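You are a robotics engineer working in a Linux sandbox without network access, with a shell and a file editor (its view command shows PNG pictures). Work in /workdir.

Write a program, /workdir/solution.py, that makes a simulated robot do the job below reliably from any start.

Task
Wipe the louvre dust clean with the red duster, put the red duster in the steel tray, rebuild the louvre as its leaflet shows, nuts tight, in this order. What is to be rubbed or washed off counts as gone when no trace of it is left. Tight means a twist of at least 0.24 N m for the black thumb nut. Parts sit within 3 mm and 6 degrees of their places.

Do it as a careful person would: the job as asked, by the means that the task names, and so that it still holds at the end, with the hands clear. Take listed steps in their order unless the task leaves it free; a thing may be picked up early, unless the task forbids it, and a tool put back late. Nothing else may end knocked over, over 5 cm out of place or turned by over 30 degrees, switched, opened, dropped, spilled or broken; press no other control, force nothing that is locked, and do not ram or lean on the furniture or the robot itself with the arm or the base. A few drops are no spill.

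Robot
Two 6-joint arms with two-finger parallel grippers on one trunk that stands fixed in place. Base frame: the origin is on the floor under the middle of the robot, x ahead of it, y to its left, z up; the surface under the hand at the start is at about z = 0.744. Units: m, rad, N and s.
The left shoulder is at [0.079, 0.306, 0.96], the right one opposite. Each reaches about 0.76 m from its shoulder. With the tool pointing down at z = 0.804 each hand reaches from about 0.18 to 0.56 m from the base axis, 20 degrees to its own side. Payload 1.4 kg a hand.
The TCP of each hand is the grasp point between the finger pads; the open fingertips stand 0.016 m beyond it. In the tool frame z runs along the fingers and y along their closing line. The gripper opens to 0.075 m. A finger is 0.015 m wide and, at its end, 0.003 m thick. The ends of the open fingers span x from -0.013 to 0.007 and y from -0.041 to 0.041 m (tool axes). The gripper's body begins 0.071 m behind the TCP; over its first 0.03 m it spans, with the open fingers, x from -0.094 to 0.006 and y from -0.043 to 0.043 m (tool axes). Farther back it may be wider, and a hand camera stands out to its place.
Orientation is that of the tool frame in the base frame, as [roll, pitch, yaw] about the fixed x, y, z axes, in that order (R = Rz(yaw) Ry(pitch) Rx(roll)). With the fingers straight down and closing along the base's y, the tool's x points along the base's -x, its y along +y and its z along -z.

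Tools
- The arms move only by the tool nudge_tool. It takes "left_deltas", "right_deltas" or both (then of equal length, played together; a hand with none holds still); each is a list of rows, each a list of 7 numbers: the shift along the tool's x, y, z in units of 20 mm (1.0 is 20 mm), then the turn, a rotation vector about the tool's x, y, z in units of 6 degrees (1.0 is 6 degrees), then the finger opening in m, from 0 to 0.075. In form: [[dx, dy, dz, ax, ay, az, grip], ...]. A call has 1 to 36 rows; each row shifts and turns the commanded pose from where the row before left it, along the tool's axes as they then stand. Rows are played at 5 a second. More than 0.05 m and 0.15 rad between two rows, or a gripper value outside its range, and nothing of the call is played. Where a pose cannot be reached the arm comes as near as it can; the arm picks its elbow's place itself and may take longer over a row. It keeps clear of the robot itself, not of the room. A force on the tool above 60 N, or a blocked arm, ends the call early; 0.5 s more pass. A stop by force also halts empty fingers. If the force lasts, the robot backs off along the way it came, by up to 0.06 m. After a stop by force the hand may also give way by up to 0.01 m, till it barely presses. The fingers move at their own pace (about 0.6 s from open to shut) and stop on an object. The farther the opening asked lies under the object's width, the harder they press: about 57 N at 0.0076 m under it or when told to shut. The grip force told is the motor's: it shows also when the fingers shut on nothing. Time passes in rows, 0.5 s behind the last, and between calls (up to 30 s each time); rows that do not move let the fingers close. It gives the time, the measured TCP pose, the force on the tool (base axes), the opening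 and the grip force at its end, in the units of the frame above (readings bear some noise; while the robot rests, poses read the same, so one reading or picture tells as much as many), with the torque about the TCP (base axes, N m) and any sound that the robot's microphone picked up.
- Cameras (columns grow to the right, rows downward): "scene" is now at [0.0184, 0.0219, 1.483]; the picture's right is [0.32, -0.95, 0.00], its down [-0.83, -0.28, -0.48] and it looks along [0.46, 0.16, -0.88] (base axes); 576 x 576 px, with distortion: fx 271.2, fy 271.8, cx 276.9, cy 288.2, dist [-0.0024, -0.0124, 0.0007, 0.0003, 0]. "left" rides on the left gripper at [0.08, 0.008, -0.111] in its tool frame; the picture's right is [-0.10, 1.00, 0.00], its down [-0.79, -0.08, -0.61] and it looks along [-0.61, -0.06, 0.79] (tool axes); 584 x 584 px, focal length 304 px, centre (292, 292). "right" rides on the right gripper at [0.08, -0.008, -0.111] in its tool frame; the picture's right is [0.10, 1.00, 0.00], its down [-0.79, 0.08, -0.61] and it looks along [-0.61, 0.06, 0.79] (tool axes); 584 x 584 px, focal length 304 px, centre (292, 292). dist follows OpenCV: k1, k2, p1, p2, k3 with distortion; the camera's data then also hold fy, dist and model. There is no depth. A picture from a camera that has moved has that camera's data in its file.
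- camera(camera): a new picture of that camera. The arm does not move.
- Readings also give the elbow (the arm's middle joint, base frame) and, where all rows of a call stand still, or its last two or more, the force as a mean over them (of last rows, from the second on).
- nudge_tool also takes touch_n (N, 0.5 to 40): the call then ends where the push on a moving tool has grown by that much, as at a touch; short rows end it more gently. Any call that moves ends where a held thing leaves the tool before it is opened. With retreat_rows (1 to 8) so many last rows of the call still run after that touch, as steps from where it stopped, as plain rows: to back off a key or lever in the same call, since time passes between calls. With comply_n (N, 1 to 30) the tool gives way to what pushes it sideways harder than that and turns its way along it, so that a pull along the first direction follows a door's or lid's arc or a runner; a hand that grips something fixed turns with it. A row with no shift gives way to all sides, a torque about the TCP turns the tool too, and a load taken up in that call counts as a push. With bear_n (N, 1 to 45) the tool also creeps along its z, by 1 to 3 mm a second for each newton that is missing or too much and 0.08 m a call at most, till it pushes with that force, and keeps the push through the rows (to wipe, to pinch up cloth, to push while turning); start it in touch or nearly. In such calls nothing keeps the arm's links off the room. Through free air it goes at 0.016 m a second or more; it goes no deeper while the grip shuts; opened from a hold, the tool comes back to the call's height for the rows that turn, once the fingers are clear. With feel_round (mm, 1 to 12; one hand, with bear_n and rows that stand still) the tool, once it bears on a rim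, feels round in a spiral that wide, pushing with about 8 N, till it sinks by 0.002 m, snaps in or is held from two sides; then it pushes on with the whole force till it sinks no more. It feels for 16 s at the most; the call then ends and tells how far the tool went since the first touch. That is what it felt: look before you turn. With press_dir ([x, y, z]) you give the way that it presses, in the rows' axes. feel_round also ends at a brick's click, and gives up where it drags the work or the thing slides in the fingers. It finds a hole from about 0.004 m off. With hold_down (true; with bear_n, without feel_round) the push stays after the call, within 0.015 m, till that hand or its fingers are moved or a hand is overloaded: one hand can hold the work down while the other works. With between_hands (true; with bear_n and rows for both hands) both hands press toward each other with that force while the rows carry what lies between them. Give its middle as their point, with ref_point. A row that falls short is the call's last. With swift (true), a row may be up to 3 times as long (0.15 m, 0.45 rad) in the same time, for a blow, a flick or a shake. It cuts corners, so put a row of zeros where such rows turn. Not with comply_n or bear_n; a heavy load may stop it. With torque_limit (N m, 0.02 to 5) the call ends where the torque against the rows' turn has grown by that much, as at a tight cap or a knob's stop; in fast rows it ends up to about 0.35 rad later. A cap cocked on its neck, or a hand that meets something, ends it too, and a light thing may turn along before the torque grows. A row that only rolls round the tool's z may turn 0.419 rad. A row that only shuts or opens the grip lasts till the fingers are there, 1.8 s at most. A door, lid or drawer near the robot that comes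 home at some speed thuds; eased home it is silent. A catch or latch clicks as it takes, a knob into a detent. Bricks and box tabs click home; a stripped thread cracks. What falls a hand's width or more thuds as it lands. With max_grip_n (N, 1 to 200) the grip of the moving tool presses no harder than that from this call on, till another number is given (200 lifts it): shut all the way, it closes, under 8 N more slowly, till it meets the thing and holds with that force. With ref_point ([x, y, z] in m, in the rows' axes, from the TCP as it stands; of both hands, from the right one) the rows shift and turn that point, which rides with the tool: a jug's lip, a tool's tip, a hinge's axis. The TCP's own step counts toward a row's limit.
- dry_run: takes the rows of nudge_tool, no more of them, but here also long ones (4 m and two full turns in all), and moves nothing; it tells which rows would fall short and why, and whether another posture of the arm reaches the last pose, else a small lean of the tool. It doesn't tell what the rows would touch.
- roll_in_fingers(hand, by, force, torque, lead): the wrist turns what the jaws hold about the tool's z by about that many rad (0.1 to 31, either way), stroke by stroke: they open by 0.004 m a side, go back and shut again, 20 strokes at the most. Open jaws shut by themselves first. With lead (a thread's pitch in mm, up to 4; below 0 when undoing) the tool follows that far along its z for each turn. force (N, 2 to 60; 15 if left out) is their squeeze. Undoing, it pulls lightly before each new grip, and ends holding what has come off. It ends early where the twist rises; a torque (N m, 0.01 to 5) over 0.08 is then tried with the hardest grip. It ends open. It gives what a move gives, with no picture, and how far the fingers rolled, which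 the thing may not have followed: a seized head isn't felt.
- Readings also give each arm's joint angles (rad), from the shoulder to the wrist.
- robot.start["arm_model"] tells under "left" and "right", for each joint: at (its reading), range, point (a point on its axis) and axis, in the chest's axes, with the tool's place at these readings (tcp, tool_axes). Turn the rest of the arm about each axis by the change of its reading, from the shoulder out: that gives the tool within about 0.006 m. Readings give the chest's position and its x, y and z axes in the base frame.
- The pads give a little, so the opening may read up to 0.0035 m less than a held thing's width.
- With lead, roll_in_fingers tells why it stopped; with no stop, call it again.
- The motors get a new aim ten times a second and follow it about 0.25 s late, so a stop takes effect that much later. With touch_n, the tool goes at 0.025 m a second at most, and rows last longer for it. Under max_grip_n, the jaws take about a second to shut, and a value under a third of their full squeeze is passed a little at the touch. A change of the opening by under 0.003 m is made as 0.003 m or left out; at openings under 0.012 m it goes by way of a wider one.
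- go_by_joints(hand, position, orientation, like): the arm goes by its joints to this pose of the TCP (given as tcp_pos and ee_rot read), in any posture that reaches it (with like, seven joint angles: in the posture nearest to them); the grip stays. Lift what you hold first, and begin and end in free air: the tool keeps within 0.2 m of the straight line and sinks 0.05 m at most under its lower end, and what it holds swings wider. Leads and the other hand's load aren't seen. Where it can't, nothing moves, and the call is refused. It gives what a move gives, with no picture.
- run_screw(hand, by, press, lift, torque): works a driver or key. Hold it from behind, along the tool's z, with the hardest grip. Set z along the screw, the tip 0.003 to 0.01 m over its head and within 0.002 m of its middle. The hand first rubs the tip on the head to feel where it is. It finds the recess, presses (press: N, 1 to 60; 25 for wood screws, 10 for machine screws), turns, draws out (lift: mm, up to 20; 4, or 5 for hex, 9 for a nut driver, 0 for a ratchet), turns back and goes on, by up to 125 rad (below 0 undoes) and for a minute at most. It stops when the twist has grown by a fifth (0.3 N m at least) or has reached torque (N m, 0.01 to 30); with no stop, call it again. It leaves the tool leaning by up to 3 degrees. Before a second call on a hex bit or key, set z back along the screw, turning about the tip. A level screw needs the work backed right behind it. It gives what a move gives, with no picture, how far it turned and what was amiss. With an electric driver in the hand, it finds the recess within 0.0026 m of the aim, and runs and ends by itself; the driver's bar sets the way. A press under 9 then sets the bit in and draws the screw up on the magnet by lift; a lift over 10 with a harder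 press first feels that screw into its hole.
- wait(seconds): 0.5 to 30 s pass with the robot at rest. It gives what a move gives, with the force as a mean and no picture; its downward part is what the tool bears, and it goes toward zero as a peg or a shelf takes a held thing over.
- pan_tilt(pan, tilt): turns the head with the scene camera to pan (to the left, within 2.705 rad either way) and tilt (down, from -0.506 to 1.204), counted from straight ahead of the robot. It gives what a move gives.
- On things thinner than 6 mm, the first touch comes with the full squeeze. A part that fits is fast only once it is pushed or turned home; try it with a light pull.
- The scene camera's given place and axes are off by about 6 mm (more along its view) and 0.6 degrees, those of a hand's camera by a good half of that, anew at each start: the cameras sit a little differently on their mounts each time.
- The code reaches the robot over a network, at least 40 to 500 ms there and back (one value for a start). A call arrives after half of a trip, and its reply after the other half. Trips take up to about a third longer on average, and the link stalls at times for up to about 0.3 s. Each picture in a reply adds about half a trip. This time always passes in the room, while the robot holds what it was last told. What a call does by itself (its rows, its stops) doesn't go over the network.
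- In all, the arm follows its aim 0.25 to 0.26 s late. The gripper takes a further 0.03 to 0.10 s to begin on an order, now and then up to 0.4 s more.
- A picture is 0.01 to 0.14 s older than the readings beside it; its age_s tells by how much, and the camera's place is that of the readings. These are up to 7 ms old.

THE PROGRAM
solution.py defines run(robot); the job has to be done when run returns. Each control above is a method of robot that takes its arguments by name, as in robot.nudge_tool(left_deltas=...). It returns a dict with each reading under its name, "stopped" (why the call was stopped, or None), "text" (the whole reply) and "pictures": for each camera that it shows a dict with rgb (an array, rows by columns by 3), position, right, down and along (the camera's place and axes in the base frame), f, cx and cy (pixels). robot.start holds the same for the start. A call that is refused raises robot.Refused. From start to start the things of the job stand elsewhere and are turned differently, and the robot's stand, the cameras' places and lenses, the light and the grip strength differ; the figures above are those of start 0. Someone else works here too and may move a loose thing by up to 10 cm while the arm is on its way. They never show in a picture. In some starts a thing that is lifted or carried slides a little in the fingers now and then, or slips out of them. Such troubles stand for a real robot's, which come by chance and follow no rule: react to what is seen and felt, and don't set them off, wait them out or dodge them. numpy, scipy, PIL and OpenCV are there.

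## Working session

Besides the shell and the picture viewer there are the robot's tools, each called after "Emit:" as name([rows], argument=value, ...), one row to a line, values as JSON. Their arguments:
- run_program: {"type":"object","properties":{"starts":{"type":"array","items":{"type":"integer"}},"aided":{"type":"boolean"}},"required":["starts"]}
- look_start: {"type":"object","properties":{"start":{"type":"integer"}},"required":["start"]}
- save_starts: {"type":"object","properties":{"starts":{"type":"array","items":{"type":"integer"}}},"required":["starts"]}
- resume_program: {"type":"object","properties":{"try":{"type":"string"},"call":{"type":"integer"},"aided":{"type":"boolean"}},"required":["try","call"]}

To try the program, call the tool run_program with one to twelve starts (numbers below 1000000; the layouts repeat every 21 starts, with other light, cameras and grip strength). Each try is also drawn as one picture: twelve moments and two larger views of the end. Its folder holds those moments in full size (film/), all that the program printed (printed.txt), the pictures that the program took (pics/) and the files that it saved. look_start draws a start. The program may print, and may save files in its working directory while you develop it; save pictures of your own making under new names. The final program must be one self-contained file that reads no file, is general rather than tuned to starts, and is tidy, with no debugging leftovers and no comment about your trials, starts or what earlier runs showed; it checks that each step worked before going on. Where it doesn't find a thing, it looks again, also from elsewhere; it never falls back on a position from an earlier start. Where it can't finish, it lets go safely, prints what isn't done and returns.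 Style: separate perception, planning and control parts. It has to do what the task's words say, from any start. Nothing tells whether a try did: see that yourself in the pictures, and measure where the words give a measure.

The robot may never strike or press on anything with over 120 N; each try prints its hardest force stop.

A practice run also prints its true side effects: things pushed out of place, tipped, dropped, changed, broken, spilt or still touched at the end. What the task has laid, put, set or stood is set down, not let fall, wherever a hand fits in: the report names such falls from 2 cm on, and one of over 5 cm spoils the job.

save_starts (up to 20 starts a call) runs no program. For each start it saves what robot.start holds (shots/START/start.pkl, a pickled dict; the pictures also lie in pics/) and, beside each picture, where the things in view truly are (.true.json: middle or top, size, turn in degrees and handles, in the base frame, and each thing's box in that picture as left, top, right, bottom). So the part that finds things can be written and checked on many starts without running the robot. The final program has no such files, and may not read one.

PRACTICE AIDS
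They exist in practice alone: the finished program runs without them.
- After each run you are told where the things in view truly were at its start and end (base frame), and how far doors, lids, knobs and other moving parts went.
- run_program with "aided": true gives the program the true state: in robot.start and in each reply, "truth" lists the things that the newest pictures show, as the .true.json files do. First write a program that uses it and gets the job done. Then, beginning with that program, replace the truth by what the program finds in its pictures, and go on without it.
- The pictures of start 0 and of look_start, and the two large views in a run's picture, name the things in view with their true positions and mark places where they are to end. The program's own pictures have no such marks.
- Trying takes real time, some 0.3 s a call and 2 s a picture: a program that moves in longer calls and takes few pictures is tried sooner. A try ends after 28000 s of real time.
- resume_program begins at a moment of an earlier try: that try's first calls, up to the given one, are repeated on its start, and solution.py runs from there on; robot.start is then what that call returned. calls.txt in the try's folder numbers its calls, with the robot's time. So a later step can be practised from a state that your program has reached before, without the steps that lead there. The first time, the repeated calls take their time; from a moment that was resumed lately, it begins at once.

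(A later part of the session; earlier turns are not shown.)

```bash
cd /workdir && ./lg 022_start14 442 455 pic; ./lg 022_start17 458 471 pic; grep -h "stock" runs/022_start14/log.txt | grep nut | cut -c1-250; grep -h "stock" runs/022_start17/log.txt | grep nut | cut -c1-300; cd dev; python t15.py 0,0,584,584 1 2 022_start14 445 022_start17 461
```

```text
442 pic left [12.6 -96.4 80.6] yaw 89.5 tilt 16.2 roll 4.7 frame (227 325) rest [0.04 -0.13 -0.18 -0.94 -0.6 -0.32]
442  seen [0.1 -0.8]
442 sits True ['true' ([-86.1 -0.7 2.0] 0)]
442 == fitting and tightening nut 1 t 756.0 real 970
445 pic left [74.7 226.5 47] yaw 30.1 tilt 10.2 roll 0.5 frame (95 100) rest [0.04 0.09 0 -0.08 -0.25 -0.31]
445 stock nut(100240) [1 1 0 0 0 4]
445 grasp left 0.25 [98.2 238.3 -17.1] yaw 30.0 tilt 10.0 roll 0.0 -> [85.4 147.3 25.5] yaw 30.0 tilt 10.0 roll 0.0 |[-0.6 -1 0.9] 0.6
449 fingers 0.0 6.7
449 TROUBLE the fingers did not get the thumb nut
450 fingers 0.0119 0.0 |[-0.5 -1.2 -2.4] -1.1
454 pic left [78.4 -225.8 47.1] yaw -29.8 tilt 10.6 roll -0.2 frame (65 86) rest [0.07 0.13 0.01 0.86 -0.63 -0.11]
454 stock nut(101-238) [1 1 0 0 0 3]
454 grasp left 0.25 [98.9 -236.9 -16.9] yaw -30.0 tilt 10.0 roll 0.0 -> [85.4 147.3 25.5] yaw 30.0 tilt 10.0 roll 0.0

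458 pic left [-186.3 85.8 75.7] yaw -90.6 tilt 3.5 roll -0.5 frame (57 117) rest [0.07 0.13 0.18 0.58 0.39 0.71]
458  seen [0 -1.2]
458 sits True ['true' ([-86.5 0.2 2.0] 0)]
458 == fitting and tightening nut 1 t 795.5 real 1146
461 pic left [55 545.3 47.6] yaw -0.4 tilt 10.3 roll 0.6 frame (0 0) rest [0.07 0.13 0.18 0.58 0.39 0.71]
461 stock nut(85549) [1 1 0 0 0 4]
461 grasp left 0.28 [82.2 549.1 -16.3] yaw -0.0 tilt 10.0 roll 0.0 -> [85.4 149.7 25.5] yaw -30.0 tilt 10.0 roll 0.0 |[-1.9 0 -1.4] 0.0
465 fingers 0.0 0.4
465 TROUBLE the fingers did not get the thumb nut
466 fingers 0.012 0.1 |[-0.9 0.2 0.7] -0.9
470 pic left [180.9 275.7 35.8] yaw -15.1 tilt 28.7 roll 0.1 frame (28 41) rest [0.07 0.13 0.18 0.58 0.39 0.71]
470 stock nut(218269) [1 1 0 0 0 2]
470 grasp left 0.54 [211.9 270.4 -15.4] yaw -15.0 tilt 30.0 roll 0.0 -> [82.4 151.5 24.9] yaw -30.0 tilt 30.0 roll 0.0
[5] stock duster(203,-254) tray(-12,-452) strip(49,379) strip(49,439) vane(-41,-239) vane(-42,-265) vane(-41,-291) vane(-43,-317) vane(-44,222) vane(-46,248) vane(-47,273) vane(-50,297) bar(192,-51) nut(-5,81) nut(-10,-56) nut(253,-53) nut(-32,538) [
[46] stock nut(-3,83) nut(-8,-56) [1, 1, 2, 9, 1, 4]
[49] stock nut(-8,-56) [1, 1, 2, 9, 1, 4]
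[64] stock nut(-3,83) [1, 1, 2, 9, 1, 4]
[67] stock nut(-3,83) [1, 1, 2, 9, 1, 4]
[445] stock nut(100,240) [1, 1, 0, 0, 0, 4]
[454] stock nut(101,-238) [1, 1, 0, 0, 0, 3]
[513] stock nut(258,-55) [1, 1, 0, 0, 0, 2]
[578] stock nut(-30,543) [1, 1, 0, 0, 0, 1]
[635] stock nut(161,239) nut(333,-616) [1, 1, 0, 0, 0, 2]
[638] stock nut(166,241) [1, 1, 0, 0, 0, 2]
[5] stock duster(171,-294) tray(52,-468) strip(35,457) strip(36,397) vane(-15,295) vane(-8,-226) vane(-24,244) vane(-29,218) vane(-20,270) vane(-10,321) vane(-5,-252) vane(-2,-278) vane(1,-304) bar(188,-70) nut(-17,67) nut(230,190) nut(213,266) nut(82,544) [1, 1, 2, 9, 1, 4]
[67] stock nut(-14,67) [1, 1, 2, 9, 1, 4]
[70] stock nut(-15,68) [1, 1, 2, 9, 1, 4]
[461] stock nut(85,549) [1, 1, 0, 0, 0, 4]
[470] stock nut(218,269) [1, 1, 0, 0, 0, 2]
[534] stock nut(-80,-535) [1, 1, 0, 0, 0, 1]
[593] stock nut(134,524) nut(230,190) [1, 1, 0, 0, 0, 2]
[596] stock nut(137,528) [1, 1, 0, 0, 0, 2]
[656] stock nut(235,191) [1, 1, 0, 0, 0, 1]
```

View /workdir/v/a.png

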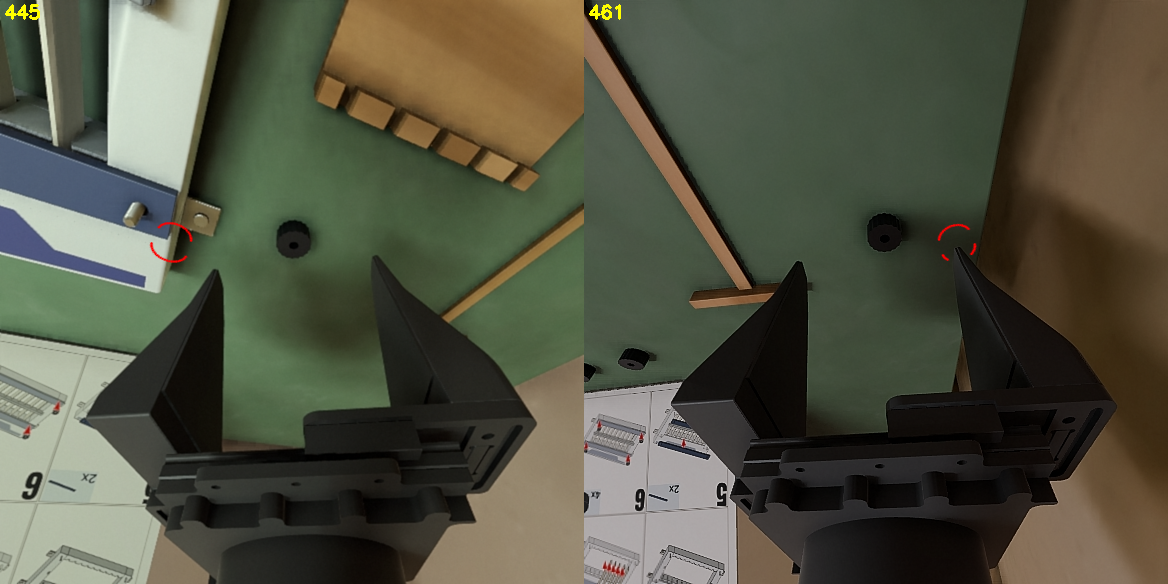

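```bash
cd /workdir && cat > stp <<'E'
#!/usr/bin/env python
"""stp run pattern: compact log of the steps whose name matches"""
import re,sys,glob,subprocess
for d in sorted(glob.glob('/workdir/runs/%s*'%sys.argv[1])):
    cs=[(int(m[1]),m[2]) for l in open(d+'/log.txt') if (m:=re.match(r'\[(\d+)\] === CHECKPOINT (.*) t ',l))]+[(9999,'')]
    for (a,n),(b,_) in zip(cs,cs[1:]):
        if re.search(sys.argv[2],n):
            o=subprocess.run(['/workdir/st',d.split('/')[-1],str(a+1),str(b)],capture_output=True,text=True).stdout
            o=re.sub(r'poise \[[^]]*\] ','',o);o=re.sub(r' mine \[[^]]*\]','',o) if len(sys.argv)<4 else o
            o=re.sub(r'\[\S+ \S+ \S+\] yaw \S+ tilt (\S+) roll (\S+) +(\|[^f]*)fingers \S+ \S+ \n',r't\1 r\2',o)
            print(re.sub(r'== \d+_start','',o).replace('\n',' ').replace('True','+').replace('False','NO').replace('  ',' '))
E
chmod +x stp; ./stp 022 bar; ./stp 022 strip
```

```text
14 327 left 1.2 t0 r0 336 34/41 [0 0 0.1] T[1.1 -16.4 17] 0 |-0.6 -0.6 10.3 comb 4.0 |0.7 -0.7 8.7 comb 7.0 |0.2 0 10.2 in NO bar [7.3 -6.5 8.4] |5.9 5 11.2 |5.8 4.3 11.3 seen [-0.1 -0.6] sits + T[5.6 7.3 7] 0 
15 344 left 1.8 t24.7 r9 354 38/70 [0.2 -0.1 0] T[-1.5 18.3 16] 2 |0.3 -1.5 6.3 comb 4.0 |0.7 1.2 9.7 comb 7.0 |-0.8 -0.1 4.4 in + bar [-3.4 2 1.9] |0.7 1.7 4.8 seen [-1 5.3] sits NO T[1.8 0.5 4] 1 ! seen down in its seat 389 left 0.23 t10.9 r0 398 24/43 [0.3 -0.1 0.1] T[-2.9 15.5 15] 0 |0.1 -0.3 4.8 in + bar [0.3 0.1 2.7] |-0.3 -0.7 5.6 seen [-0.3 2.2] sits + T[0.8 0.7 0] 0 
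16 422 left 3.53 t9.5 r18 431 30/51 [0.6 -0.1 0] T[-0.5 15.3 18] 0 |-0.4 -1.2 1.1 in + bar [1.4 -0.4 -0.4] |-0.2 -1.1 2.4 seen [-0.2 2.7] sits + T[1.3 1.4 0] 0 
17 360 right 2.66 t14.8 r-9 370 26/41 [-0.2 0 -0.1] T[3.7 -8.8 16] 4 |0.7 2.1 7.6 comb 4.0 |0 -0.3 2.8 in + bar [2.5 -0.1 1.1] |0.3 1.6 3.2 seen [0.3 1.2] sits + T[0.4 2.1 0] 0 
18 507 left 0.16 t10 r0 517 28/45 [0.3 -0.3 0] T[0.1 17.9 15] 1 |0.4 -3.4 8.1 comb 4.0 |-0.4 -1.1 6.2 comb 7.0 |-0.4 -0.2 7.4 in NO bar [0.7 2.1 4.8] |1.2 -0.8 7.6 |1.3 -0.8 7.3 seen [-0.5 4.4] sits NO T[0.9 2.4 4] 1 ! seen down in its seat 546 left 0.18 t10.3 r0.2 555 23/47 [0.2 -0.2 0] T[-3.2 16.6 17] 1 |1 -1.1 6 comb 4.0 |-0.3 -0.3 6.3 comb 7.0 |-0.7 -0.7 6.8 in NO bar [1.7 1.8 4] |1.2 -1.6 7.4 |0.9 -1.6 7 seen [-0.6 4.7] sits NO T[1.7 1.3 4] 1 ! seen down in its seat 581 left 0.18 t10.5 r0.3 590 26/47 [0.2 -0.1 0] T[-1.1 17.2 16] 1 |1 -3 6.3 comb 4.0 |-0.3 -0.4 5.9 comb 7.0 |-0.6 -0.5 6.8 in NO bar [2.3 1.6 4] |1 -2.7 6.9 |0.9 -2.4 6.8 seen [-0.6 4.6] sits NO T[1.7 1.3 4] 1 ! seen down in its seat 620 left 0.18 t10.5 r0.4 629 22/46 [0.4 -0.2 0] T[-1.3 16.2 17] 1 |1.3 -0.2 6.6 comb 4.0 |-0.6 -0.4 6.4 comb 7.0 |-0.8 -0.1 8.3 in NO bar [-0.4 1.7 6.1] |0.3 -0.1 8 |1 0 7.3 seen [-0.7 4.8] sits NO T[1.7 1.3 4] 1 ! seen down in its seat 657 left 0.18 t10.6 r0.3 666 27/47 [0.4 -0.2 0] T[-1.3 16.2 17] 1 |0.5 -3.1 5.7 comb 4.0 |-0.5 -0.9 5.8 comb 7.0 |-0.6 -0.5 6.4 in NO bar [2 1.5 4.5] |0.6 -1.9 7.3 |0.5 -2 6.7 seen [-0.8 5] sits NO T[1.9 2.2 4] 1 ! seen down in its seat 695 left 0.18 t10.7 r0 704 23/46 [0.3 -0.2 0] T[-2 17.4 16] 1 |-1 2.3 11.1 comb 4.0 |-0.4 -1.4 6.2 comb 7.0 |-0.6 -0.3 7.7 in NO bar [0 1.2 5.3] |-0.3 -0.9 7.7 |0.7 -0.3 7.5 seen [-0.5 4.5] sits NO T[0.7 1.5 4] 3 ! seen down in its seat 
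24 371 right 1.27 t35 r0 380 29/46 [0 0 0.1] T[-0.3 -17.4 10] 1 |1.1 4.1 8.3 comb 4.0 |0.4 -0.3 2.2 in + bar [1.8 -0.1 0.8] |0.6 1.6 3.4 seen [0.2 1.3] sits + T[1.1 3.2 0] 0 
25 336 right 3.24 t9.5 r-18 346 43/51 [-0.5 0 0.1] T[-2.4 -17.8 16] 1 |0.3 2.7 5.3 comb 4.0 |1 -0.4 3.2 in + bar [-1.3 -2.2 0.8] |0.5 0 4.1 seen [0.1 1.2] sits + T[1.1 1.2 0] 0 
26 363 left 1.53 t0 r0 373 34/47 [-0.2 0 0] T[-0.7 -18.2 18] 1 |0.5 0.1 2.8 in + bar [0 -0.6 0.6] |0.4 -0.3 3.7 seen [0.3 1.4] sits + T[0.6 0 0] 0 
27 369 right 1.41 t20 r0 378 38/52 [0.2 -0.1 -0.1] T[-1.1 -18.4 19] 1 |0.2 0.1 2.4 in + bar [0.1 -0.4 0.5] |0.5 -0.1 3.4 seen [0.1 0.8] sits + T[0.7 -1 0] 0 
28 405 left 0.46 t10 r0 414 19/45 [0 -0.1 -0] T[-0.1 18.5 16] 1 |-1.4 0.5 10.8 comb 4.0 |-0.4 -1.6 4.7 in + bar [-1.1 2.1 1.8] |0.4 0 6.1 |0.8 0 5.3 seen [-0.2 2.1] sits + T[1.3 2.7 0] 0 
30 314 left 1.02 t10 r0 325 34/49 [0 0 0] T[-1.3 19.2 16] 1 |-0.6 -0.3 10 comb 4.0 |0.3 0.3 11.3 comb 7.0 |-0.3 -0.9 6.1 in NO bar [-0.3 0.1 3.9] |0.6 -0.3 6.4 |0.9 -0.3 5.9 seen [-0.1 1.8] sits + T[0.9 2.9 0] 0 
31 462 left 4.78 t0 r-27 473 24/51 [-0.1 0 -0.1] T[-39.9 21.3 30] 2 |-0.7 1.2 2.5 491 right 0.42 t15.1 r0.3 501 45/51 [0 -0.1 -0.1] T[-3 -13 17] 1 |0.5 1.9 9.9 comb 4.0 |0.2 0 8.9 comb 7.0 |1.4 1.1 6.4 in NO bar [9 -4.6 4.3] |2.3 5.5 7 |2.3 3.5 5.3 seen [0.1 1.1] sits + T[-0.4 2 1] 0 
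14 368 left 2.4 t10 r-5 377 80/91 [-0.3 0 -0.4] T[86.5 3.1 26] 1 |2.2 -4.1 6.4 comb 4.0 |-0.2 -2.5 -2.7 in + rip [0.4 -0.2 7.5] |-0.3 1.4 3.3 swung + fit 98/107/220 [0 0.9 -0.4 1.2 -0.1 0.4] seen [0.2 0] sits + T[88.5 1.9 2] 0 
14 411 left 2.48 t14.9 r5 420 66/92 [0 0 -0.2] T[-87.9 1.4 27] 1 |-0.2 -0.3 -1.7 in + rip [-0.4 0.2 8.5] |-0.5 -1 2.9 swung + fit 125/135/220 [0 0.6 -0.4 0.4 0.9 -0.3] seen [0.1 -0.8] sits + T[-86.1 -0.7 2] 0 
15 420 left 1.81 t0 r5 429 61/73 [0 0 -0.1] T[88.9 1 30] 3 |0.2 1.3 -0.4 in + rip [-1.5 0 10.1] |0.2 -1.1 5.7 swung + fit 47/71/208 [0 -2 -0.1 1.3 1.4 0.5] seen [-0.1 0.2] sits + T[88.6 -1 2] 0 
15 454 left 1.2 t5 r0 463 40/65 [0 0 -0] T[-87.3 0.4 29] 1 |0.1 0.1 -1.3 in + rip [-0.2 0.2 9.2] |0.7 -1.3 4.4 swung + fit 68/85/220 [0 -0.6 0 1.3 0.8 -0] seen [0 0.5] sits + T[-86.8 -2.7 2] 0 
16 454 left 2.22 t5 r5 463 45/73 [0.5 0.1 -0] T[86.2 4.3 28] 1 |-1.3 0.7 -1.7 in + rip [-0.9 -1.5 8.9] |-1.1 1.3 10.4 swung + fit 63/86/220 [-0.1 -1.4 -0.3 -0.6 1.4 0.3] seen [-0.2 0.4] sits + T[89.3 2.5 2] 0 
16 492 left 1.8 t10 r0 502 72/90 [-0.1 -0.2 0.2] T[-91 3 27] 1 |-0.3 -0.3 -0.4 in + rip [0.3 -0.4 9.5] |-0.3 -1.5 3.7 swung + fit 74/89/220 [0 -0.9 0.1 1.3 -0.3 0.5] seen [-0.3 1] sits + T[-86.9 1.3 2] 0 
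17 399 left 1.85 t14.9 r5 409 87/94 [-0.7 0 -0.2] T[90.4 4.1 27] 2 |0.5 1.1 -1.9 in + rip [-1.2 0.1 8.2] |0.6 -0.8 4.5 swung + fit 83/98/220 [0 -1.3 -0.1 1.6 1.4 0.3] seen [0.6 3.2] sits + T[89.5 0 2] 0 
17 432 left 1.27 t5 r0 441 64/72 [0.2 0 -0.1] T[-86.6 4.2 29] 0 |-0.9 0.2 -2.3 in + rip [-0.3 -1 7.9] |0 -1.4 2.8 swung + fit 66/74/208 [0 0.1 -0.5 1.1 0.9 0] seen [0 -1.2] sits + T[-86.5 0.2 2] 0 
18 738 left 1.76 t0 r5 747 64/74 [0.3 0 -0.2] T[87 3.7 29] 0 |-1.6 1.6 6.6 comb 4.0 |-1 0.1 -0.3 in + rip [-1.1 1.6 9.8] |0.2 -1.3 5.9 swung + fit 53/72/208 [-0.1 -1.5 -0.1 1.2 1.3 0.3] seen [-0.2 0.2] sits + T[88.4 0.3 2] 0 
18 773 left 1.23 t0 r0 782 60/73 [0 0 -0] T[-88.3 6 26] 1 |-0.1 2.4 7.3 comb 4.0 |-1.5 -0.6 5.9 comb 7.0 |-2.2 0.5 -0.3 in + rip [-0.1 0.5 10] |-1.2 -0.8 4.3 swung + fit 57/71/208 [0 -0.3 0 1.2 -1.2 0.4] seen [-0.2 1] sits + T[-88.1 1.8 2] 0 
24 406 left 2.33 t5 r5 415 80/89 [0 0 -0.2] T[83.3 3.4 24] 1 |-0.5 1.5 -6.1 in + rip [-1.7 -0.7 4.6] |-0.2 0.8 2.8 swung + fit 76/89/220 [0 -0.1 -0.2 0.9 0 0.1] seen [0.1 0.3] sits + T[87.8 1.1 2] 0 
24 442 left 2.16 t20 r0 452 96/106 [0.1 -0.1 0.4] T[-89.1 2.6 27] 1 |-0.3 0.9 5.2 comb 4.0 |-0.7 -1.2 -1.6 in + rip [0.4 -0.4 8.5] |0.1 -1.6 3.4 swung + fit 96/107/220 [0 -0.6 0.3 1.4 -1.2 -0.1] seen [-0.1 0.2] sits + T[-87 1.9 2] 0 
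25 372 left 0.65 t20 r0 381 92/106 [0 0 0.2] T[-41.8 7.3 15] 2 |-1.1 -3.2 3.3 389 right 3.13 t19.8 r-5 398 122/131 [0 -0.1 -0.4] T[84.1 -1.3 29] 1 |-0.4 -0.7 3.8 in + rip [-0.9 0.7 14.6] |2 1.7 6.1 swung + fit 106/120/220 [0 -0.6 0.3 -0.2 -1.7 0.3] seen [0.1 -0.3] sits + T[87.8 0.4 2] 0 
25 430 left 1.32 t5 r0 440 63/73 [0.1 0 -0.2] T[-89.3 5.4 27] 1 |-2.4 2.4 4.8 comb 4.0 |-0.5 0.6 -2.1 in + rip [-1.7 1 8.2] |-0.3 -1.4 2.9 swung + fit 66/74/208 [0 -0.1 -0.1 1.6 0.3 0.1] seen [0 -0.5] sits + T[-86.5 1.8 2] 0 
26 393 left 2.58 t0 r5 402 35/70 [0.2 0.1 -0.1] T[82.8 -0.2 29] 1 |0.5 0.8 -0.1 in + rip [-0.8 0.5 10] |0 -0.4 4.6 swung + fit 59/73/208 [0 0.6 -0.3 0.6 0.6 -0.4] seen [-0.2 -0] sits + T[87.9 -0.4 2] 0 
26 425 left 4.34 t4.9 r11 434 29/49 [0.6 -0.2 0.1] T[40 44 20] 1 |0.6 -0.3 5.3 444 left 3.46 t-4.9 r0 454 51/71 [0 0 -0] T[-90.8 0.3 31] 1 |-0.8 0.3 -1.2 in + rip [0.3 0.8 8.9] |-0.2 -0.2 2.2 swung + fit 59/72/208 [0.1 1.4 -0.4 -0.8 -0.1 0] seen [0.1 -1.2] sits + T[-87.2 -1.6 2] 0 
27 407 left 2.16 t24.9 r5 417 147/186 [0.4 0 -0.7] T[88 2.2 27] 3 |-0.7 0.9 2.4 in + rip [-1.1 -0.9 12.9] |0.5 -1.2 3 swung + fit 127/176/220 [0.1 -1 0.1 0.7 -0.2 2] seen [0 0.5] sits + T[88.2 0.2 2] 0 
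27 444 left 1.29 t5 r0 454 66/84 [0 -0.1 0.1] T[-89.7 3.5 24] 1 |-1.8 1.9 4.6 comb 4.0 |-0.4 -0.7 -3.3 in + rip [-1.2 1.8 7] |-0.1 -0.6 3.3 swung + fit 75/86/220 [0 -0.7 0.2 0.5 -0.5 0.1] seen [-0.1 -1.5] sits + T[-88.1 -0.4 2] 0 
28 441 left 1.85 t5 r5 450 36/71 [0.3 0 -0.1] T[86.9 3.9 28] 2 |-1 3.9 7.6 comb 4.0 |-0.6 0.4 -1.2 in + rip [-1.9 1.8 9] |0.9 -0.8 6.6 swung + fit 60/78/208 [0 0 -0.3 -0.2 0.5 -0] seen [-0.3 0.4] sits + T[89.1 0.3 2] 0 
28 479 left 2.36 t-5 r0 488 52/63 [0.1 0 0] T[-88 3.5 36] 10 |0.8 0.6 -1.4 in + rip [-0.6 0.6 8.4] |0.1 0.2 4.2 swung + fit 56/66/208 [0 -2.3 0.7 -0.3 -0.6 0.3] seen [-0.2 -2] sits + T[-87.7 0.3 2] 0 
30 353 left 2.45 [1.4 442.1 -2.4] yaw -8.8 tilt 5 roll 5 |0.2 0.8 2.8 |-0.1 0.1 1.2 fingers 0 30.3 !not get the trim strip LOST trim strip 0.0118 [74 432 -17] fingers 0.0118 0.4 |-0.5 -1.8 -4.3 389 left 6.31 [85.4 450.5 -4.7] yaw 167.6 tilt -10 roll -5 |-0.1 0.9 2.2 |0.9 1.9 2.5 fingers 0 40.9 !not get the trim strip LOST trim strip 0.0118 [72 457 -24] fingers 0.0118 0.0 |0.9 0.6 3.1 399 left 3.51 t29.9 r5 410 158/188 [0.1 -0.1 -0.1] T[87.3 2.2 32] 0 |0 0.3 -0.1 in + rip [-0.4 0.2 10.2] |0.5 -0.2 2.4 swung + fit 155/188/220 [0 -0.6 0.2 -0.6 -0.5 0.3] seen [0 0] sits + T[87.3 2.2 2] 0 
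30 427 left 5.85 [-51.7 555 -16.3] yaw -7.8 tilt 14.3 roll 17 |-0.4 0.5 5.1 |-0.7 0.6 5.2 fingers 0 45.8 !not get the trim strip LOST trim strip 0.0118 [90 543 -29] fingers 0.0118 0.0 |-0.5 -1.8 -4.6 ! get at the trim strip |-0.5 -1.2 -2.4 ! get at the trim strip |-0.6 0.5 0.6 ! get at the trim strip |-0.7 -1 -3.6 ! get at the trim strip |-0.6 -1 -2.2 ! get at the trim strip 
31 526 left 2.33 t14.9 r5 535 64/83 [-0.3 0.1 -0.3] T[86.7 3.2 24] 0 |0 0.2 -0.9 in + rip [-0.3 0 9.4] |0.9 0 3.1 swung + fit 60/78/220 [-0.1 -1.9 -0.6 0.4 1.7 0.1] seen [0 1.2] sits + T[88.1 1.5 3] 0 
31 556 left 3.35 t35 r0 566 25/130 [0.3 0.1 0.5] T[-87.2 -0.2 27] 1 |0.3 0.4 6.6 comb 4.0 |5.9 -6 11.1 comb 7.0 |4.7 -3.4 10.2 in NO rip [2.7 12.5 21.8] |2.4 -4.4 4.1 |6.7 -5 10.1 |5.5 -3.2 9 caught NO !s not go into its seat |4.4 -3.5 8.5  598 151/172 [0 0 -0.2] T[-88.4 4.7 30] 2 |3.4 0.7 6 comb 4.0 |10 -5 7 comb 7.0 |9.5 -6.5 6.9 in NO rip [8.2 22.4 18.6] |6.6 -8.5 6.3 |6.6 -8.9 10.3 |10.1 -7.8 8.6 caught NO !s not go into its seat |8.8 -8.8 10.6  630 144/175 [0.1 0 -0] T[-90.1 3.2 28] 1 |3.4 0.5 5.8 comb 4.0 |9.1 -5.3 6.7 comb 7.0 |10.1 -3.2 8.7 in NO rip [2 20.4 20.9] |4.1 -7.9 8.1 |7.8 -5.4 9.4 |8 -7.6 8.7 caught NO !s not go into its seat |10.2 -7.3 13.1  662 150/176 [0 0 -0] T[-88.4 4.7 29] 1 |0.6 -3.5 -3.7 in + rip [3.2 -0.4 7.1] |1.5 -3.5 6.9 swung + fit 133/171/220 [0.1 -2.4 3 1.9 1.4 0.1] seen [-0.1 -3.7] sits + T[-74.8 3.8 3] 0 
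```

```bash
cd /workdir && ./stp 022 vane m | grep -E "comb|NO" | sed -E 's/ (left|right) / /; s/in its seat//g' | cut -c1-900
```

```text
15 197 0.31 t0 r0 206 28/35 [0.3 -0.1 0.1] T[19.2 1.8 22] 0 mine [19.5 2.5 23.5 0.4] |-1.3 0.1 12.7 comb 4.0 |-1.8 0 -1.2 in + ane [1.4 1.4 10.8] |0.1 -0.2 3 seen [-0.2 0.3] sits + T[-0.5 -1.1 -14] 0 
15 307 0.14 t10 r0 316 30/36 [0.3 0 0.1] T[15 -114.9 24] 1 mine [14.3 -114.2 24.8 -0.3] |-0.8 0.6 13.4 comb 4.0 |1.2 -0.3 8.4 comb 7.0 |-0.7 -2.8 0.5 in + ane [1.5 -0.2 12.5] |0.5 -0.8 2.9 seen [0.1 1.8] sits + T[0.1 -112.6 -14] 0 
16 148 0.15 t10 r0 158 30/36 [0.4 0 0.1] T[13 58.1 23] 1 mine [13.9 56.1 23.1 0.2] |-0.4 -0.1 9.9 comb 4.0 |-0.4 -0.4 9.1 comb 7.0 |0.2 -1.3 6.5 in NO ane [-2.1 0.6 18.3] |-2 -3.2 -0.9 |-1.9 4.9 -0.9 |-2.1 0.6 -1 caught + |-1.2 1 17.9 |-1.1 0.5 17.5 seen [8.9 12.6] sits NO T[-2 58.3 -1] 9 ! seen down  191 left 0 t0.6 r0.5 200 32/39 [0 0 -0] T[13.1 56.1 24] 0 mine [13.7 54.8 23.9 -0.1] |0 0 -0.5 in + ane [0 -0.1 11.5] |0.6 -0.2 2.3 seen [-0.1 0.2] sits + T[0 57.4 -14] 0 
16 243 0.1 t10 r0 252 29/35 [0.3 0 0.1] T[16.2 3.2 19] 5 mine [17.4 1.6 23.3 0.2] |-0.3 -0.1 9.1 comb 4.0 |-0.1 -1.1 6.8 comb 7.0 |-0.9 -0.4 7.2 in NO ane [-4.3 3 19.1] |-2.8 -2.6 0.3 |-1.5 5.1 -0.5 |-0.3 1 -0.5 caught + |0.7 0.7 21 |1.1 0.4 21 seen [8.9 13.3] sits NO T[-0.7 1.2 -1] 9 ! seen down  283 left 0.01 t0.9 r0.2 292 28/33 [0.3 -0.1 0.1] T[18.2 2.3 22] 0 mine [18.5 1.4 23.6 0.3] |0 0.7 -0.7 in + ane [0 0.7 11.3] |0.4 0.9 3.4 seen [0 0.3] sits + T[0.2 2.3 -14] 0 
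17 175 0.24 t5 r0 185 33/41 [0.3 0 0.1] T[13.9 29.4 24] 0 mine [14.6 28.7 24.4 -0.1] |-1.5 0.7 10.8 comb 4.0 |-1.2 -1 -2.1 in + ane [2.1 1.3 9.9] |0.3 -0.3 1.2 seen [0 0.5] sits + T[-0.1 29.1 -14] 0 
17 204 0.19 t5 r0 214 31/38 [0.4 0 0.1] T[15.4 3.4 24] 0 mine [15.7 2.1 25.3 0.3] |-2.1 -0.3 10.9 comb 4.0 |-0.6 -0.7 0.2 in + ane [1.7 2.2 12.3] |-0.6 0.3 1.6 seen [0 0.6] sits + T[-0.5 1.1 -14] 0 
17 236 0.14 t5 r0 245 32/40 [0.4 0 0.1] T[14.1 -28.6 24] 0 mine [14.9 -30.1 24 -0.3] |-0.6 0.1 11.2 comb 4.0 |0.1 -0.2 11.9 comb 7.0 |0.4 -2.4 1.6 in + ane [1.5 0.3 13.5] |1.9 0 1.5 seen [-0.2 -0.9] sits + T[0.1 -26.9 -14] 0 
17 329 0.12 t10 r0 338 28/35 [0 0 0] T[14 -113.6 24] 1 mine [14.3 -115.2 24.8 -0.3] |-0.9 -0.3 12.8 comb 4.0 |0.9 -1.8 0.8 in + ane [0.9 0.2 12.9] |1.4 -0.6 2.8 seen [0 1.6] sits + T[-0.1 -110.9 -14] 0 
18 123 0.3 t0 r0 132 32/40 [0 0 -0] T[16.8 87 24] 0 mine [15.8 85.3 24.9 0.1] |-3.6 -0.7 11.5 comb 4.0 |-0.5 -1.8 0.1 in + ane [2.9 1.3 12.1] |1.6 -0.5 2.9 seen [-0.1 -0] sits + T[2.2 86 -14] 0 
18 287 0.14 t10 r0 296 28/37 [0 0 0] T[14.1 -85.2 26] 0 mine [15.1 -86.8 25.9 -0.4] |-0.6 0.3 13.2 comb 4.0 |0.9 -1.8 -2.2 in + ane [1.3 -0.5 9.8] |1.3 -0.1 2.8 seen [0.1 26.4] sits NO T[-1.6 -81.9 -14] 0 ! seen down  |-1.5 -0.8 -0.4 319 right 0.09 [-29.1 -84.7 23] yaw 0.2 tilt 4.9 roll 0 |-0.6 0.2 -0.4 fingers 0 45.1 !s did not get the vane fingers 0.012 0.0 |0.3 -0.5 -0.1 328 right 0.12 t5 r0 337 24/41 [-0.1 0 0] T[12.4 -83.8 23] 0 mine [12.3 -86.1 23.4 -0.3] |0 0 12.6 comb 4.0 |1 0.7 8 comb 7.0 |0.2 -0.5 7.8 in NO ane [1.4 6.1 19.6] |-0.3 -1.1 -0.2 |1.1 10 0.1 |0.7 2.3 1.8 caught + |1.3 3 24 |1 3.7 24 seen [-0.1 0.4] sits + T[0.4 -82.3 -14] 1 
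24 133 0.14 t5 r0 142 31/38 [0.4 0 0.1] T[13.6 59.2 23] 1 mine [13.6 56.6 22.7 0.3] |-1.6 -0.1 11.3 comb 4.0 |-0.2 -1.1 11.1 comb 7.0 |-0.3 -2.6 2.1 in + ane [0.3 1.6 14.1] |-0.1 -0.5 1.6 seen [-0.3 -0.8] sits + T[0.7 57.9 -14] 0 
24 194 0.11 t10 r0 203 32/39 [0.3 0 0.1] T[13.3 3.3 24] 0 mine [14.2 1.2 23.4 0.1] |-0.9 -0.1 12.1 comb 4.0 |-0.1 -0.5 11.3 comb 7.0 |-0.7 -3.3 7.5 in NO ane [2.8 -6.4 19.3] |1 -2.5 -0 |0.7 1.5 0.7 |0.9 -1.5 1.2 caught NO !s not go into its seat |-0.3 -0.5 -0.7  223 32/39 [0 0 -0] T[12.8 0.1 25] 0 mine [13.7 -2.4 23.7 -0.2] |0.5 -0.9 -0.2 in + ane [0.5 -0.8 11.8] |0.7 -0.4 1.9 seen [-0.3 -0.8] sits + T[0.3 2 -14] 0 
24 326 0.26 t5 r0 335 30/37 [0.4 0 0.1] T[11.8 -109.7 22] 1 mine [13.1 -112 21.9 -0] |-1.8 0.6 12.4 comb 4.0 |-0.3 -2.1 -0.3 in + ane [1.8 0.7 11.5] |1.4 -0.7 2.4 seen [-0.1 0.1] sits + T[0.6 -109.6 -14] 0 
25 78 0.17 t10 r0 87 31/39 [-0.4 0 -0.1] T[14.9 115.8 24] 0 mine [15.6 113.4 23.6 0.1] |-2.2 0.8 12 comb 4.0 |-1.1 -0.3 -1.8 in + ane [0.4 1.1 10.2] |-0.3 -0.1 1.9 seen [0 0.1] sits + T[0 114 -14] 0 
25 105 0.14 t10 r0 114 30/37 [-0.3 0 -0.1] T[13.1 88 20] 0 mine [13.9 85.7 20.2 0.1] |-1 -0.4 12 comb 4.0 |-0.2 -1.2 12.4 comb 7.0 |-1.3 0.1 -3.3 in + ane [2.4 1.5 8.7] |1.5 -0.9 4.8 seen [-0.1 0.4] sits + T[2.3 85.9 -14] 0 
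25 137 0.2 t15 r0 146 28/36 [0 0 -0] T[12.8 57.4 24] 1 mine [14.4 55.3 24 -0.2] |-0.8 0.3 12 comb 4.0 |0.1 -1 0.7 in + ane [3.7 1.2 12.6] |1.3 -1.2 2.4 seen [0 0.3] sits + T[1.4 58.3 -14] 0 
25 167 0.25 t20 r0 176 29/34 [0 0 -0] T[12.4 32.9 22] 1 mine [13.7 30.3 21.4 0.2] |-1.4 1.9 11.5 comb 4.0 |-0.5 -1.3 12.3 comb 7.0 |-1.6 0.3 -1.2 in + ane [3 0.7 10.6] |1.5 -1 2.8 seen [0 0] sits + T[-0.2 29.5 -14] 0 
25 200 0.34 t25 r0 210 27/30 [0 -0.1 0] T[12.7 4.4 22] 0 mine [14.3 2.7 22.8 0.2] |-0.5 0.3 12.9 comb 4.0 |-0.5 0.4 -2.2 in + ane [1.9 1.7 9.7] |1.3 -0.1 3.2 seen [-0.1 0] sits + T[-0.1 2 -14] 0 
25 305 0.12 t10 r0 314 32/39 [0.3 0 0.1] T[14.6 -112.3 25] 0 mine [15.4 -114.2 25.4 -0] |-1.6 -0.3 11.8 comb 4.0 |1.3 0.4 8.2 comb 7.0 |-1.3 -2.6 0.3 in + ane [0.2 0.3 12.3] |0.4 -0.1 2.4 seen [0.1 1.6] sits + T[-1.1 -110.2 -14] 0 
26 199 0.21 t0 r0 208 32/40 [0.2 0 -0] T[14.2 0.8 24] 0 mine [14.7 0.7 24 0.1] |-1 -0.1 10.5 comb 4.0 |0.2 0.4 10.1 comb 7.0 |-0.2 0.1 10.1 in NO ane [-1.4 4.6 21.5] |-4.2 -1 0.6 |-3.8 1.9 0.3 |-4 -0.6 0.2 caught NO !s not go into its seat |-2.4 -0.2 -1.5  230 32/40 [0.3 0 0] T[13.9 -0.1 24] 1 mine [13.6 -0.4 24.1 0] |0 0.2 -0.4 in + ane [0 0.3 11.6] |2 0.1 2.6 seen [-0.1 0.4] sits + T[1.6 -0.2 -14] 0 
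26 269 0.23 t5 r0 278 32/40 [0.1 0 -0] T[12.8 -56.4 23] 1 mine [13.2 -56.7 23.5 -0.3] |-2.1 0.4 10.8 comb 4.0 |0 -0.7 10.5 comb 7.0 |-0.1 -1 6.7 in NO ane [2.3 3 18.4] |0.8 -0.4 3 |0.1 3.9 1 |0.5 0.7 1.4 caught NO !s not go into its seat |-2 0.9 2  298 32/40 [0.3 0 0] T[14 -55.7 23] 1 mine [14.1 -55.9 23.7 -0.1] |0 -0.1 -0.5 in + ane [0 -0.1 11.6] |1.7 -0.3 3.8 seen [-0.5 -1] sits + T[1.6 -55.8 -14] 0 
27 129 0.15 t5 r0 138 31/38 [0.3 0 0.1] T[13.7 85.4 20] 4 mine [14.4 84.2 23.5 0.1] |-1.1 -0.4 11.2 comb 4.0 |-0.7 -0.6 12 comb 7.0 |-1.9 -1.4 -2.6 in + ane [1 0.1 9.4] |1.4 -0.1 4.6 seen [-0.1 0.1] sits + T[0.8 83.7 -14] 0 
27 299 0.16 t5 r0 308 33/39 [0.2 0 0] T[14.5 -84.9 24] 0 mine [15.1 -85 24.5 -0.2] |-0.8 -0.6 12.1 comb 4.0 |2.7 0 7.8 comb 7.0 |-0.3 -3.2 1.7 in + ane [1.2 -0.3 13.6] |1 -0.3 2 seen [0 0.5] sits + T[0.3 -83.8 -14] 0 
27 336 0.29 t5 r0 345 38/40 [0 0 0] T[15 -112.1 23] 4 mine [15.5 -112.9 25.4 -0.1] |-0.3 -0.4 10.2 comb 4.0 |0.5 -0.3 8 comb 7.0 |0.5 -1.4 -0.8 in + ane [1.5 0.4 11.4] |2 -0.5 6.2 |1.8 -0.8 3.8 seen [-0.1 0.4] sits + T[1.9 -111.8 -14] 0 
28 88 1.84 t-10 r0 97 12/35 [0 0.1 -0] T[-19.5 113.6 30] 13 mine [14.3 113 35.8 0.3] |-12.4 1.6 24 comb 4.0 |-13 1 21.5 comb 7.0 |-11.1 0.2 21 in NO ane [-18.4 2.8 31.7] |-9.9 -1.9 4.1 |-9.7 7.1 3.9 |-9.4 1.7 4.6 caught + |-27.2 4.6 27.5 |-30.9 3.3 26.5 seen [2 9.7] sits NO T[-9.1 114.2 -5] 13 ! seen down  132 left 0.35 t2.9 r0.5 142 29/40 [0.3 -0.1 0.2] T[8.8 112 29] 12 mine [12 110.8 30.8 0.2] |-0.5 -0.3 3.4 in + ane [-0.4 -0.4 15.5] |-0.3 -0.1 16 |0.6 -0.8 15.8 seen [9 11.6] sits NO T[-3.3 112.8 -1] 9 ! seen down  160 left 0.35 t-9 r0.8 169 33/42 [0 0 -0] T[13.4 114 23] 1 mine [13.2 113.5 23.5 0.3] |-0.1 0.3 -0.4 in + ane [-0.2 0.5 11.6] |0.9 -0.1 2 seen [-0.2 -1.9] sits + T[0.8 112.8 -14] 0 
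28 342 0.23 t5 r0 351 32/40 [0.3 0 0.1] T[14.4 -84.7 25] 0 mine [14.9 -84.9 24.4 0] |-1.5 -1.1 12 comb 4.0 |2.6 0.8 7.5 comb 7.0 |-0.2 -1.9 -1.1 in + ane [1.4 0.4 10.8] |0.9 -1 1.8 seen [-0.2 -1.2] sits + T[0.3 -83.4 -14] 0 
31 145 0.3 t10 r0 155 31/38 [0.4 0 0.1] T[13.6 59.8 25] 0 mine [14.2 57.5 24.1 0.3] |-1.2 0.4 12.4 comb 4.0 |-0.3 -0.1 11.8 comb 7.0 |0.2 -2.2 2.3 in + ane [2.6 2 14.1] |2.7 0.5 2.3 seen [0.5 2] sits + T[1.7 58 -13] 0 
31 183 0.24 t10 r0 192 31/38 [0.4 0 0.1] T[14.5 30.2 25] 1 mine [15 28.8 24.6 -0] |-0.8 -0.3 11.7 comb 4.0 |0 -2.1 10.5 comb 7.0 |0 -1.3 0.8 in + ane [2.2 1.7 12.9] |2.3 0.1 2.1 seen [0.6 1.8] sits + T[1.1 30.1 -13] 0 
31 275 0.22 t5 r0 284 32/40 [0 0 -0] T[13.5 -56.4 26] 0 mine [14.4 -58.1 26 -0.3] |-1.3 -0.2 11.8 comb 4.0 |-0.7 -1.6 11.3 comb 7.0 |-0.7 -2.3 -0.1 in + ane [2.1 0.6 11.7] |1.6 -0.3 3.5 seen [-0.3 -1] sits + T[0.5 -53.3 -13] 0 
31 337 0.2 t10 r0 346 31/38 [0.4 0 0.1] T[12.2 -111.2 21] 0 mine [13.8 -113 22.8 -0.1] |-1.8 0.5 14.1 comb 4.0 |-0.7 -2 -0.4 in + ane [1.7 1.4 11.5] |1.4 -0.5 3.8 seen [0 30.1] sits NO T[0.3 -108.9 -13] 1 ! seen down  371 left 0.05 [-29.8 -110.4 26.8] yaw -0.3 tilt 10.1 roll -0.6 |-1.1 0.2 -0.7 fingers 0 39.2 !s did not get the vane fingers 0.0119 0.1 |-1.3 0.2 -1.3 383 left 1.29 t0 r0.3 392 28/52 [0.5 0 0] T[1.8 -110.6 25] 1 mine [-2 -113.1 23.1 -0.3] |3.8 -2 9.5 comb 4.0 |-0.4 -1.4 -2.7 in + ane [-3 -0.1 9.2] |-2.9 -0.3 0.8 seen [-0.1 25.4] sits NO T[0.6 -109.8 -13] 0 ! seen down  |-0.5 0.5 -0.7 414 left 0.05 [-29.7 -111.1 21.7] yaw -0.4 tilt 10.1 roll 0.6 |-1.8 0.8 -2 fingers 0 41.4 !s did not get the vane fingers 0.0119 0.1 |-0.2 -0.4 -1.9 425 left 1.25 t0 r0.3 434 28/52 [0 0 0] T[4 -111.1 24] 0 mine [-2.9 -113.1 21.9 -0.4] |3.2 -2 9.4 comb 4.0 |3.2 -1.8 8.9 comb 7.0 |-1 -1.1 -0.9 in
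```

```bash
cd /workdir && cat > dev/t19.py <<'E'
import re,glob,sys,numpy as np
np.set_printoptions(precision=2,suppress=True,linewidth=200)
num=lambda s:np.array([float(x) for x in re.findall(r'-?\d+\.?\d*(?:e-?\d+)?',s.replace('float64',''))])
R={}
for d in sorted(glob.glob('/workdir/runs/%s*'%sys.argv[1])):
    cur=None
    for l in open(d+'/log.txt'):
        t=l.split('] ',1)[-1].strip()
        if t.startswith('grasp'): arm=t.split()[1];tl=num(t.split('->')[1])
        if t.startswith('held'):
            cur=dict(arm=arm,tl=tl,press=[],comb=0,run=d[-7:],poise=None)
            if "(" in t: cur['err']=num(t.split('mine')[1])[:3]-num(t.split('true')[1].split('mine')[0])[:3]
        if not cur: continue
        if t.startswith('poise'): cur['poise']=num(t)
        if t.startswith('press'): cur['press'].append(num(t)[:3])
        if t.startswith('comb'): cur['comb']+=1
        if t.startswith('in ') and 'tray' not in t: cur['in']='True' in t;cur['off']=num(t.split('[')[1]);R.setdefault(t.split()[2],[]).append(cur)
        if t.startswith(('seen','TROUBLE')): cur=None
for k,L in R.items():
  for arm in('left','right'):
    M=[c for c in L if c['arm']==arm]
    if not M: continue
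    print(k,arm,len(M),'first',sum(c['comb']==0 for c in M),'comb1',sum(c['comb']==1 for c in M),'comb2',sum(c['comb']==2 and c['in'] for c in M))
    def S(n,a):
        a=np.array(a)
        if len(a): print('   ',n,len(a),np.median(a,0),'sd',1.48*np.median(abs(a-np.median(a,0)),0))
    S('poise ok',[c['poise'] for c in M if not c['comb']]);S('poise bad',[c['poise'] for c in M if c['comb']])
    S('press ok',[c['press'][0] for c in M if not c['comb']]);S('press bad',[c['press'][0] for c in M if c['comb']])
    S('off first',[c['off'] for c in M if not c['comb']]);S('off combed',[c['off'] for c in M if c['comb'] and c['in']]);S('last',[c['press'][-1] for c in M if c['in']]);S('err',[c['err'] for c in M if 'err' in c])
E
python dev/t19.py 022; cat > dev/t20.py <<'E'
from dv import *
for name,side in(('left',1),('right',-1)):
    K=Kinematics(side);X=[];Y=[]
    for d in glob.glob('/workdir/runs/022*'):
        for n,q,a,f,m in pickle.load(open(d+'/data.pkl','rb'))['kd']:
            if n!=name: continue
            T=K.forward(q);J=np.array([(lambda U:np.r_[place_of(U)-place_of(T),rotvec(U[:3,:3]@T[:3,:3].T)])(K.forward(q+1e-5*e))/1e-5 for e in np.eye(6)])
            X.append(a-q);Y.append(-J@np.r_[f,m])
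    X,Y=np.array(X),np.array(Y)
    for j in range(6):
        s=np.abs(X[:,j])<0.1;k=np.polyfit(X[s,j],Y[s,j],1);print(name,j,k,np.corrcoef(X[s,j],Y[s,j])[0,1].round(2),X[s,j].std().round(4))
E
cd dev; python t20.py
```

```text
ane left 93 first 69 comb1 10 comb2 8
    poise ok 69 [ 0.  -0.6  0.2 -0.8] sd [0.15 0.59 0.44 0.74]
    poise bad 24 [ 0.05 -1.    0.4  -1.05] sd [0.22 0.74 0.52 0.96]
    press ok 69 [ 0.1  0.1 -0.5] sd [0.44 0.44 0.74]
    press bad 24 [-1.25 -0.1  11.6 ] sd [0.74 0.59 1.18]
    off first 69 [ 0.2  0.1 11.5] sd [0.44 0.59 0.74]
    off combed 18 [ 1.85  1.3  11.25] sd [0.96 0.59 1.78]
    last 87 [ 0.6 -0.1  2.2] sd [0.89 0.59 0.74]
    err 93 [ 0.5 -1.3  0.1] sd [0.59 0.89 0.59]
ane right 24 first 15 comb1 2 comb2 6
    poise ok 15 [ 0.  -0.4 -0.5 -1.1] sd [0.15 0.3  0.44 0.59]
    poise bad 9 [ 0.1 -1.  -0.7 -0.9] sd [0.   0.44 0.44 0.59]
    press ok 15 [0.4 0.1 0.1] sd [0.3  0.3  0.59]
    press bad 9 [-0.8 -0.3 12.1] sd [0.3  0.44 1.04]
    off first 15 [ 0.5  0.1 12. ] sd [0.3  0.3  0.59]
    off combed 8 [ 1.35  0.25 12.4 ] sd [0.22 0.22 1.55]
    last 23 [ 0.9 -0.1  2.4] sd [0.59 0.44 0.59]
    err 24 [ 0.5  -0.85  0.4 ] sd [0.52 1.11 0.59]
bar left 13 first 3 comb1 1 comb2 1
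    poise ok 3 [ 0.  -0.9  0.5 -1.9] sd [0.   0.15 0.15 0.89]
    poise bad 10 [ 0.   -0.65  0.6  -1.  ] sd [0.15 0.44 0.74 0.44]
    press ok 3 [ 0.1 -0.3  2.8] sd [0.59 0.59 2.52]
    press bad 10 [ 0.35 -0.85  7.35] sd [1.18 1.48 2.22]
    off first 3 [ 0.3 -0.4  0.6] sd [0.44 0.3  1.48]
    off combed 2 [-2.25  2.05  1.85] sd [1.7  0.07 0.07]
    last 5 [ 0.4 -0.3  4.8] sd [0.59 0.59 1.18]
    err 13 [-0.4 -1.6  1.6] sd [0.44 2.81 0.44]
bar right 5 first 1 comb1 3 comb2 0
    poise ok 1 [ 0.  -2.4 -3.  -2.4] sd [0. 0. 0. 0.]
    poise bad 4 [ 0.1  -0.2  -0.65 -0.5 ] sd [0.07 1.78 0.89 1.63]
    press ok 1 [0.2 0.1 2.4] sd [0. 0. 0.]
    press bad 4 [0.6  2.4  7.95] sd [0.3  0.59 1.7 ]
    off first 1 [ 0.1 -0.4  0.5] sd [0. 0. 0.]
    off combed 3 [ 1.8 -0.1  0.8] sd [1.04 0.   0.  ]
    last 4 [0.5 0.8 3.4] sd [0.07 1.18 0.15]
    err 5 [-0.3 -0.7  2.2] sd [0.59 0.44 1.92]
rip left 25 first 15 comb1 6 comb2 1
    poise ok 15 [ 0.  -0.4  0.2 -1.8] sd [0.15 0.74 0.3  1.48]
    poise bad 10 [ 0.   -1.45  0.95 -3.45] sd [0.15 1.26 1.48 2.07]
    press ok 15 [ 0.   0.3 -1.3] sd [0.74 0.74 1.33]
    press bad 10 [-0.2   1.25  6.2 ] sd [2.22 1.18 1.04]
    off first 15 [-0.4  0.   8.9] sd [0.74 0.59 1.04]
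    off combed 7 [-1.1  1.   8.5] sd [1.18 1.18 1.48]
    last 22 [ 0.05 -0.8   3.55] sd [0.52 0.89 1.11]
    err 25 [-0.3 -1.4  3.6] sd [0.74 1.48 1.33]
rip right 1 first 1 comb1 0 comb2 0
    poise ok 1 [-0.3 -3.  -1.9 -5.6] sd [0. 0. 0. 0.]
    press ok 1 [-0.4 -0.7  3.8] sd [0. 0. 0.]
    off first 1 [-0.9  0.7 14.6] sd [0. 0. 0.]
    last 1 [2.  1.7 6.1] sd [0. 0. 0.]
    err 1 [-0.5 -1.3  0.2] sd [0. 0. 0.]
nut left 43 first 26 comb1 15 comb2 2
    poise ok 26 [ 0.  -0.3  0.1 -1.4] sd [0.15 0.44 0.44 0.67]
    poise bad 17 [ 0.  -0.5  0.3 -0.5] sd [0.15 0.59 0.59 1.04]
    press ok 26 [0.45 0.45 1.3 ] sd [0.59 0.52 0.59]
    press bad 17 [0.2 0.2 7.7] sd [1.48 1.33 1.04]
    off first 26 [-0.05  0.35  5.3 ] sd [0.89 0.52 0.59]
    off combed 17 [-0.1  1.6  5.8] sd [0.89 1.18 1.18]
    last 43 [0.8 0.1 2.9] sd [0.74 0.89 0.74]
    err 43 [-2.4 -2.6 24.5] sd [ 6.66  4.59 35.52]
nut right 5 first 4 comb1 1 comb2 0
    poise ok 4 [-0.05  0.3  -0.3  -2.2 ] sd [0.07 0.3  0.15 0.44]
    poise bad 1 [-0.1 -0.6  0.1 -1.3] sd [0. 0. 0. 0.]
    press ok 4 [-0.15 -0.3   1.6 ] sd [0.37 0.52 0.22]
    press bad 1 [6.9 1.  8.2] sd [0. 0. 0.]
    off first 4 [-0.3 -0.1  5.6] sd [0.59 0.67 0.22]
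    off combed 1 [1.3 2.7 6.1] sd [0. 0. 0.]
    last 5 [ 0.9 -0.1  3.1] sd [1.04 0.59 0.15]
    err 5 [-1.  -0.2  1. ] sd [1.92 1.48 1.33]
left 0 [10.17  0.01] 0.25 0.0071
left 1 [44.83  0.27] 0.55 0.0132
left 2 [42.24  0.18] 0.53 0.0112
left 3 [ 3.19 -0.03] 0.11 0.0176
left 4 [ 7.24 -0.  ] 0.49 0.0093
left 5 [ 0.97 -0.  ] 0.17 0.0116
right 0 [32.21  0.03] 0.35 0.0027
right 1 [56.86  0.12] 0.63 0.0114
right 2 [42.79  0.08] 0.49 0.0101
right 3 [7.86 0.04] 0.25 0.0155
right 4 [6.63 0.01] 0.42 0.0074
right 5 [ 6.57 -0.  ] 0.46 0.0045
```

```bash
cd /workdir && ./lg 022_start28 92 101 pic | cut -c1-200; ./lg 022_start31 553 575 pic | cut -c1-200;  grep -n "TEXT" runs/022_start28/log.txt runs/022_start31/log.txt | cut -c1-260 | head -8; grep -B3 "sits" runs/022_start14/log.txt | grep -A3 -E "^\[36[0-9]\] pic" | cut -c1-60 | head -4;  grep -B3 "sits" runs/022_start31/log.txt | grep -E "^\[6[89][0-9]\] pic" | cut -c1-60
```

```text
92 fingers 0.0031 57.0
97 pic left [-2.3 113 43.8] yaw 0.3 tilt -10.8 roll -0.4 frame (279 306) rest [0.11 0.03 -0.13 0.81 1.19 -0.34]
97 held fit 12/35/150 [0 0 0 0 0.1 -0] ['true' ([-19.5 113.6 30.0] 13)] mine [14.3 113 35.8 0.3]

553 pic left [-12.7 89.5 74.7] yaw -90.0 tilt 13.1 roll 4.8 frame (311 356) rest [-0.09 -0.02 0.09 0.02 0.33 0.14]
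553  seen [0 1.2]
553 sits True ['true' ([88.1 1.5 3.0] 0)]
553 == fitting the near trim strip t 909.6 real 1155
556 pic left [-49.8 476.8 55] yaw 2.6 tilt 34.8 roll 0.7 frame (8 11) rest [-0.09 -0.02 0.09 0.02 0.33 0.14]
556 stock strip(46484) [1 1 1 0 0 4]
556 grasp left 3.35 [-32.1 480.5 -5.5] yaw 2.9 tilt 35.0 roll 0.0 -> [-87.5 78.7 14.5] yaw -90.0 tilt 35.0 roll 0.0 |[-1.9 -1.3 -4.6] 0.8 |[-0.4 0.9 -2] -1.2
561 fingers 0.0281 54.0
563  SLID strip [-7 0 -2] tilt 1 h 54
566 pic left [-88.1 81.3 41.2] yaw -89.9 tilt 34.7 roll -0.4 frame (99 272) rest [-0.09 -0.02 0.09 0.02 0.33 0.14]
566 held fit 25/130/220 [0 -0.7 0 0.3 0.1 0.5] ['true' ([-87.2 -0.2 27.0] 1)] mine [-88.3 -5.7 30.3 -90.3]
[362] pic left [-94.3 -78.5  78.8] yaw 90.5 tilt 1.0 roll -0
[365] pic left [103.9 -80.   81.4] yaw 90.3 tilt 0.8 roll -0
[365]   seen [-0.1 -0.6]
[365] sits True ['true', ([5.6, 7.3, 7.0], 0)]
[689] pic left [ 21.  100.7  77. ] yaw -85.8 tilt 32.3 roll 
[692] pic left [-174.6   61.4   76. ] yaw -85.5 tilt 32.8 ro
```

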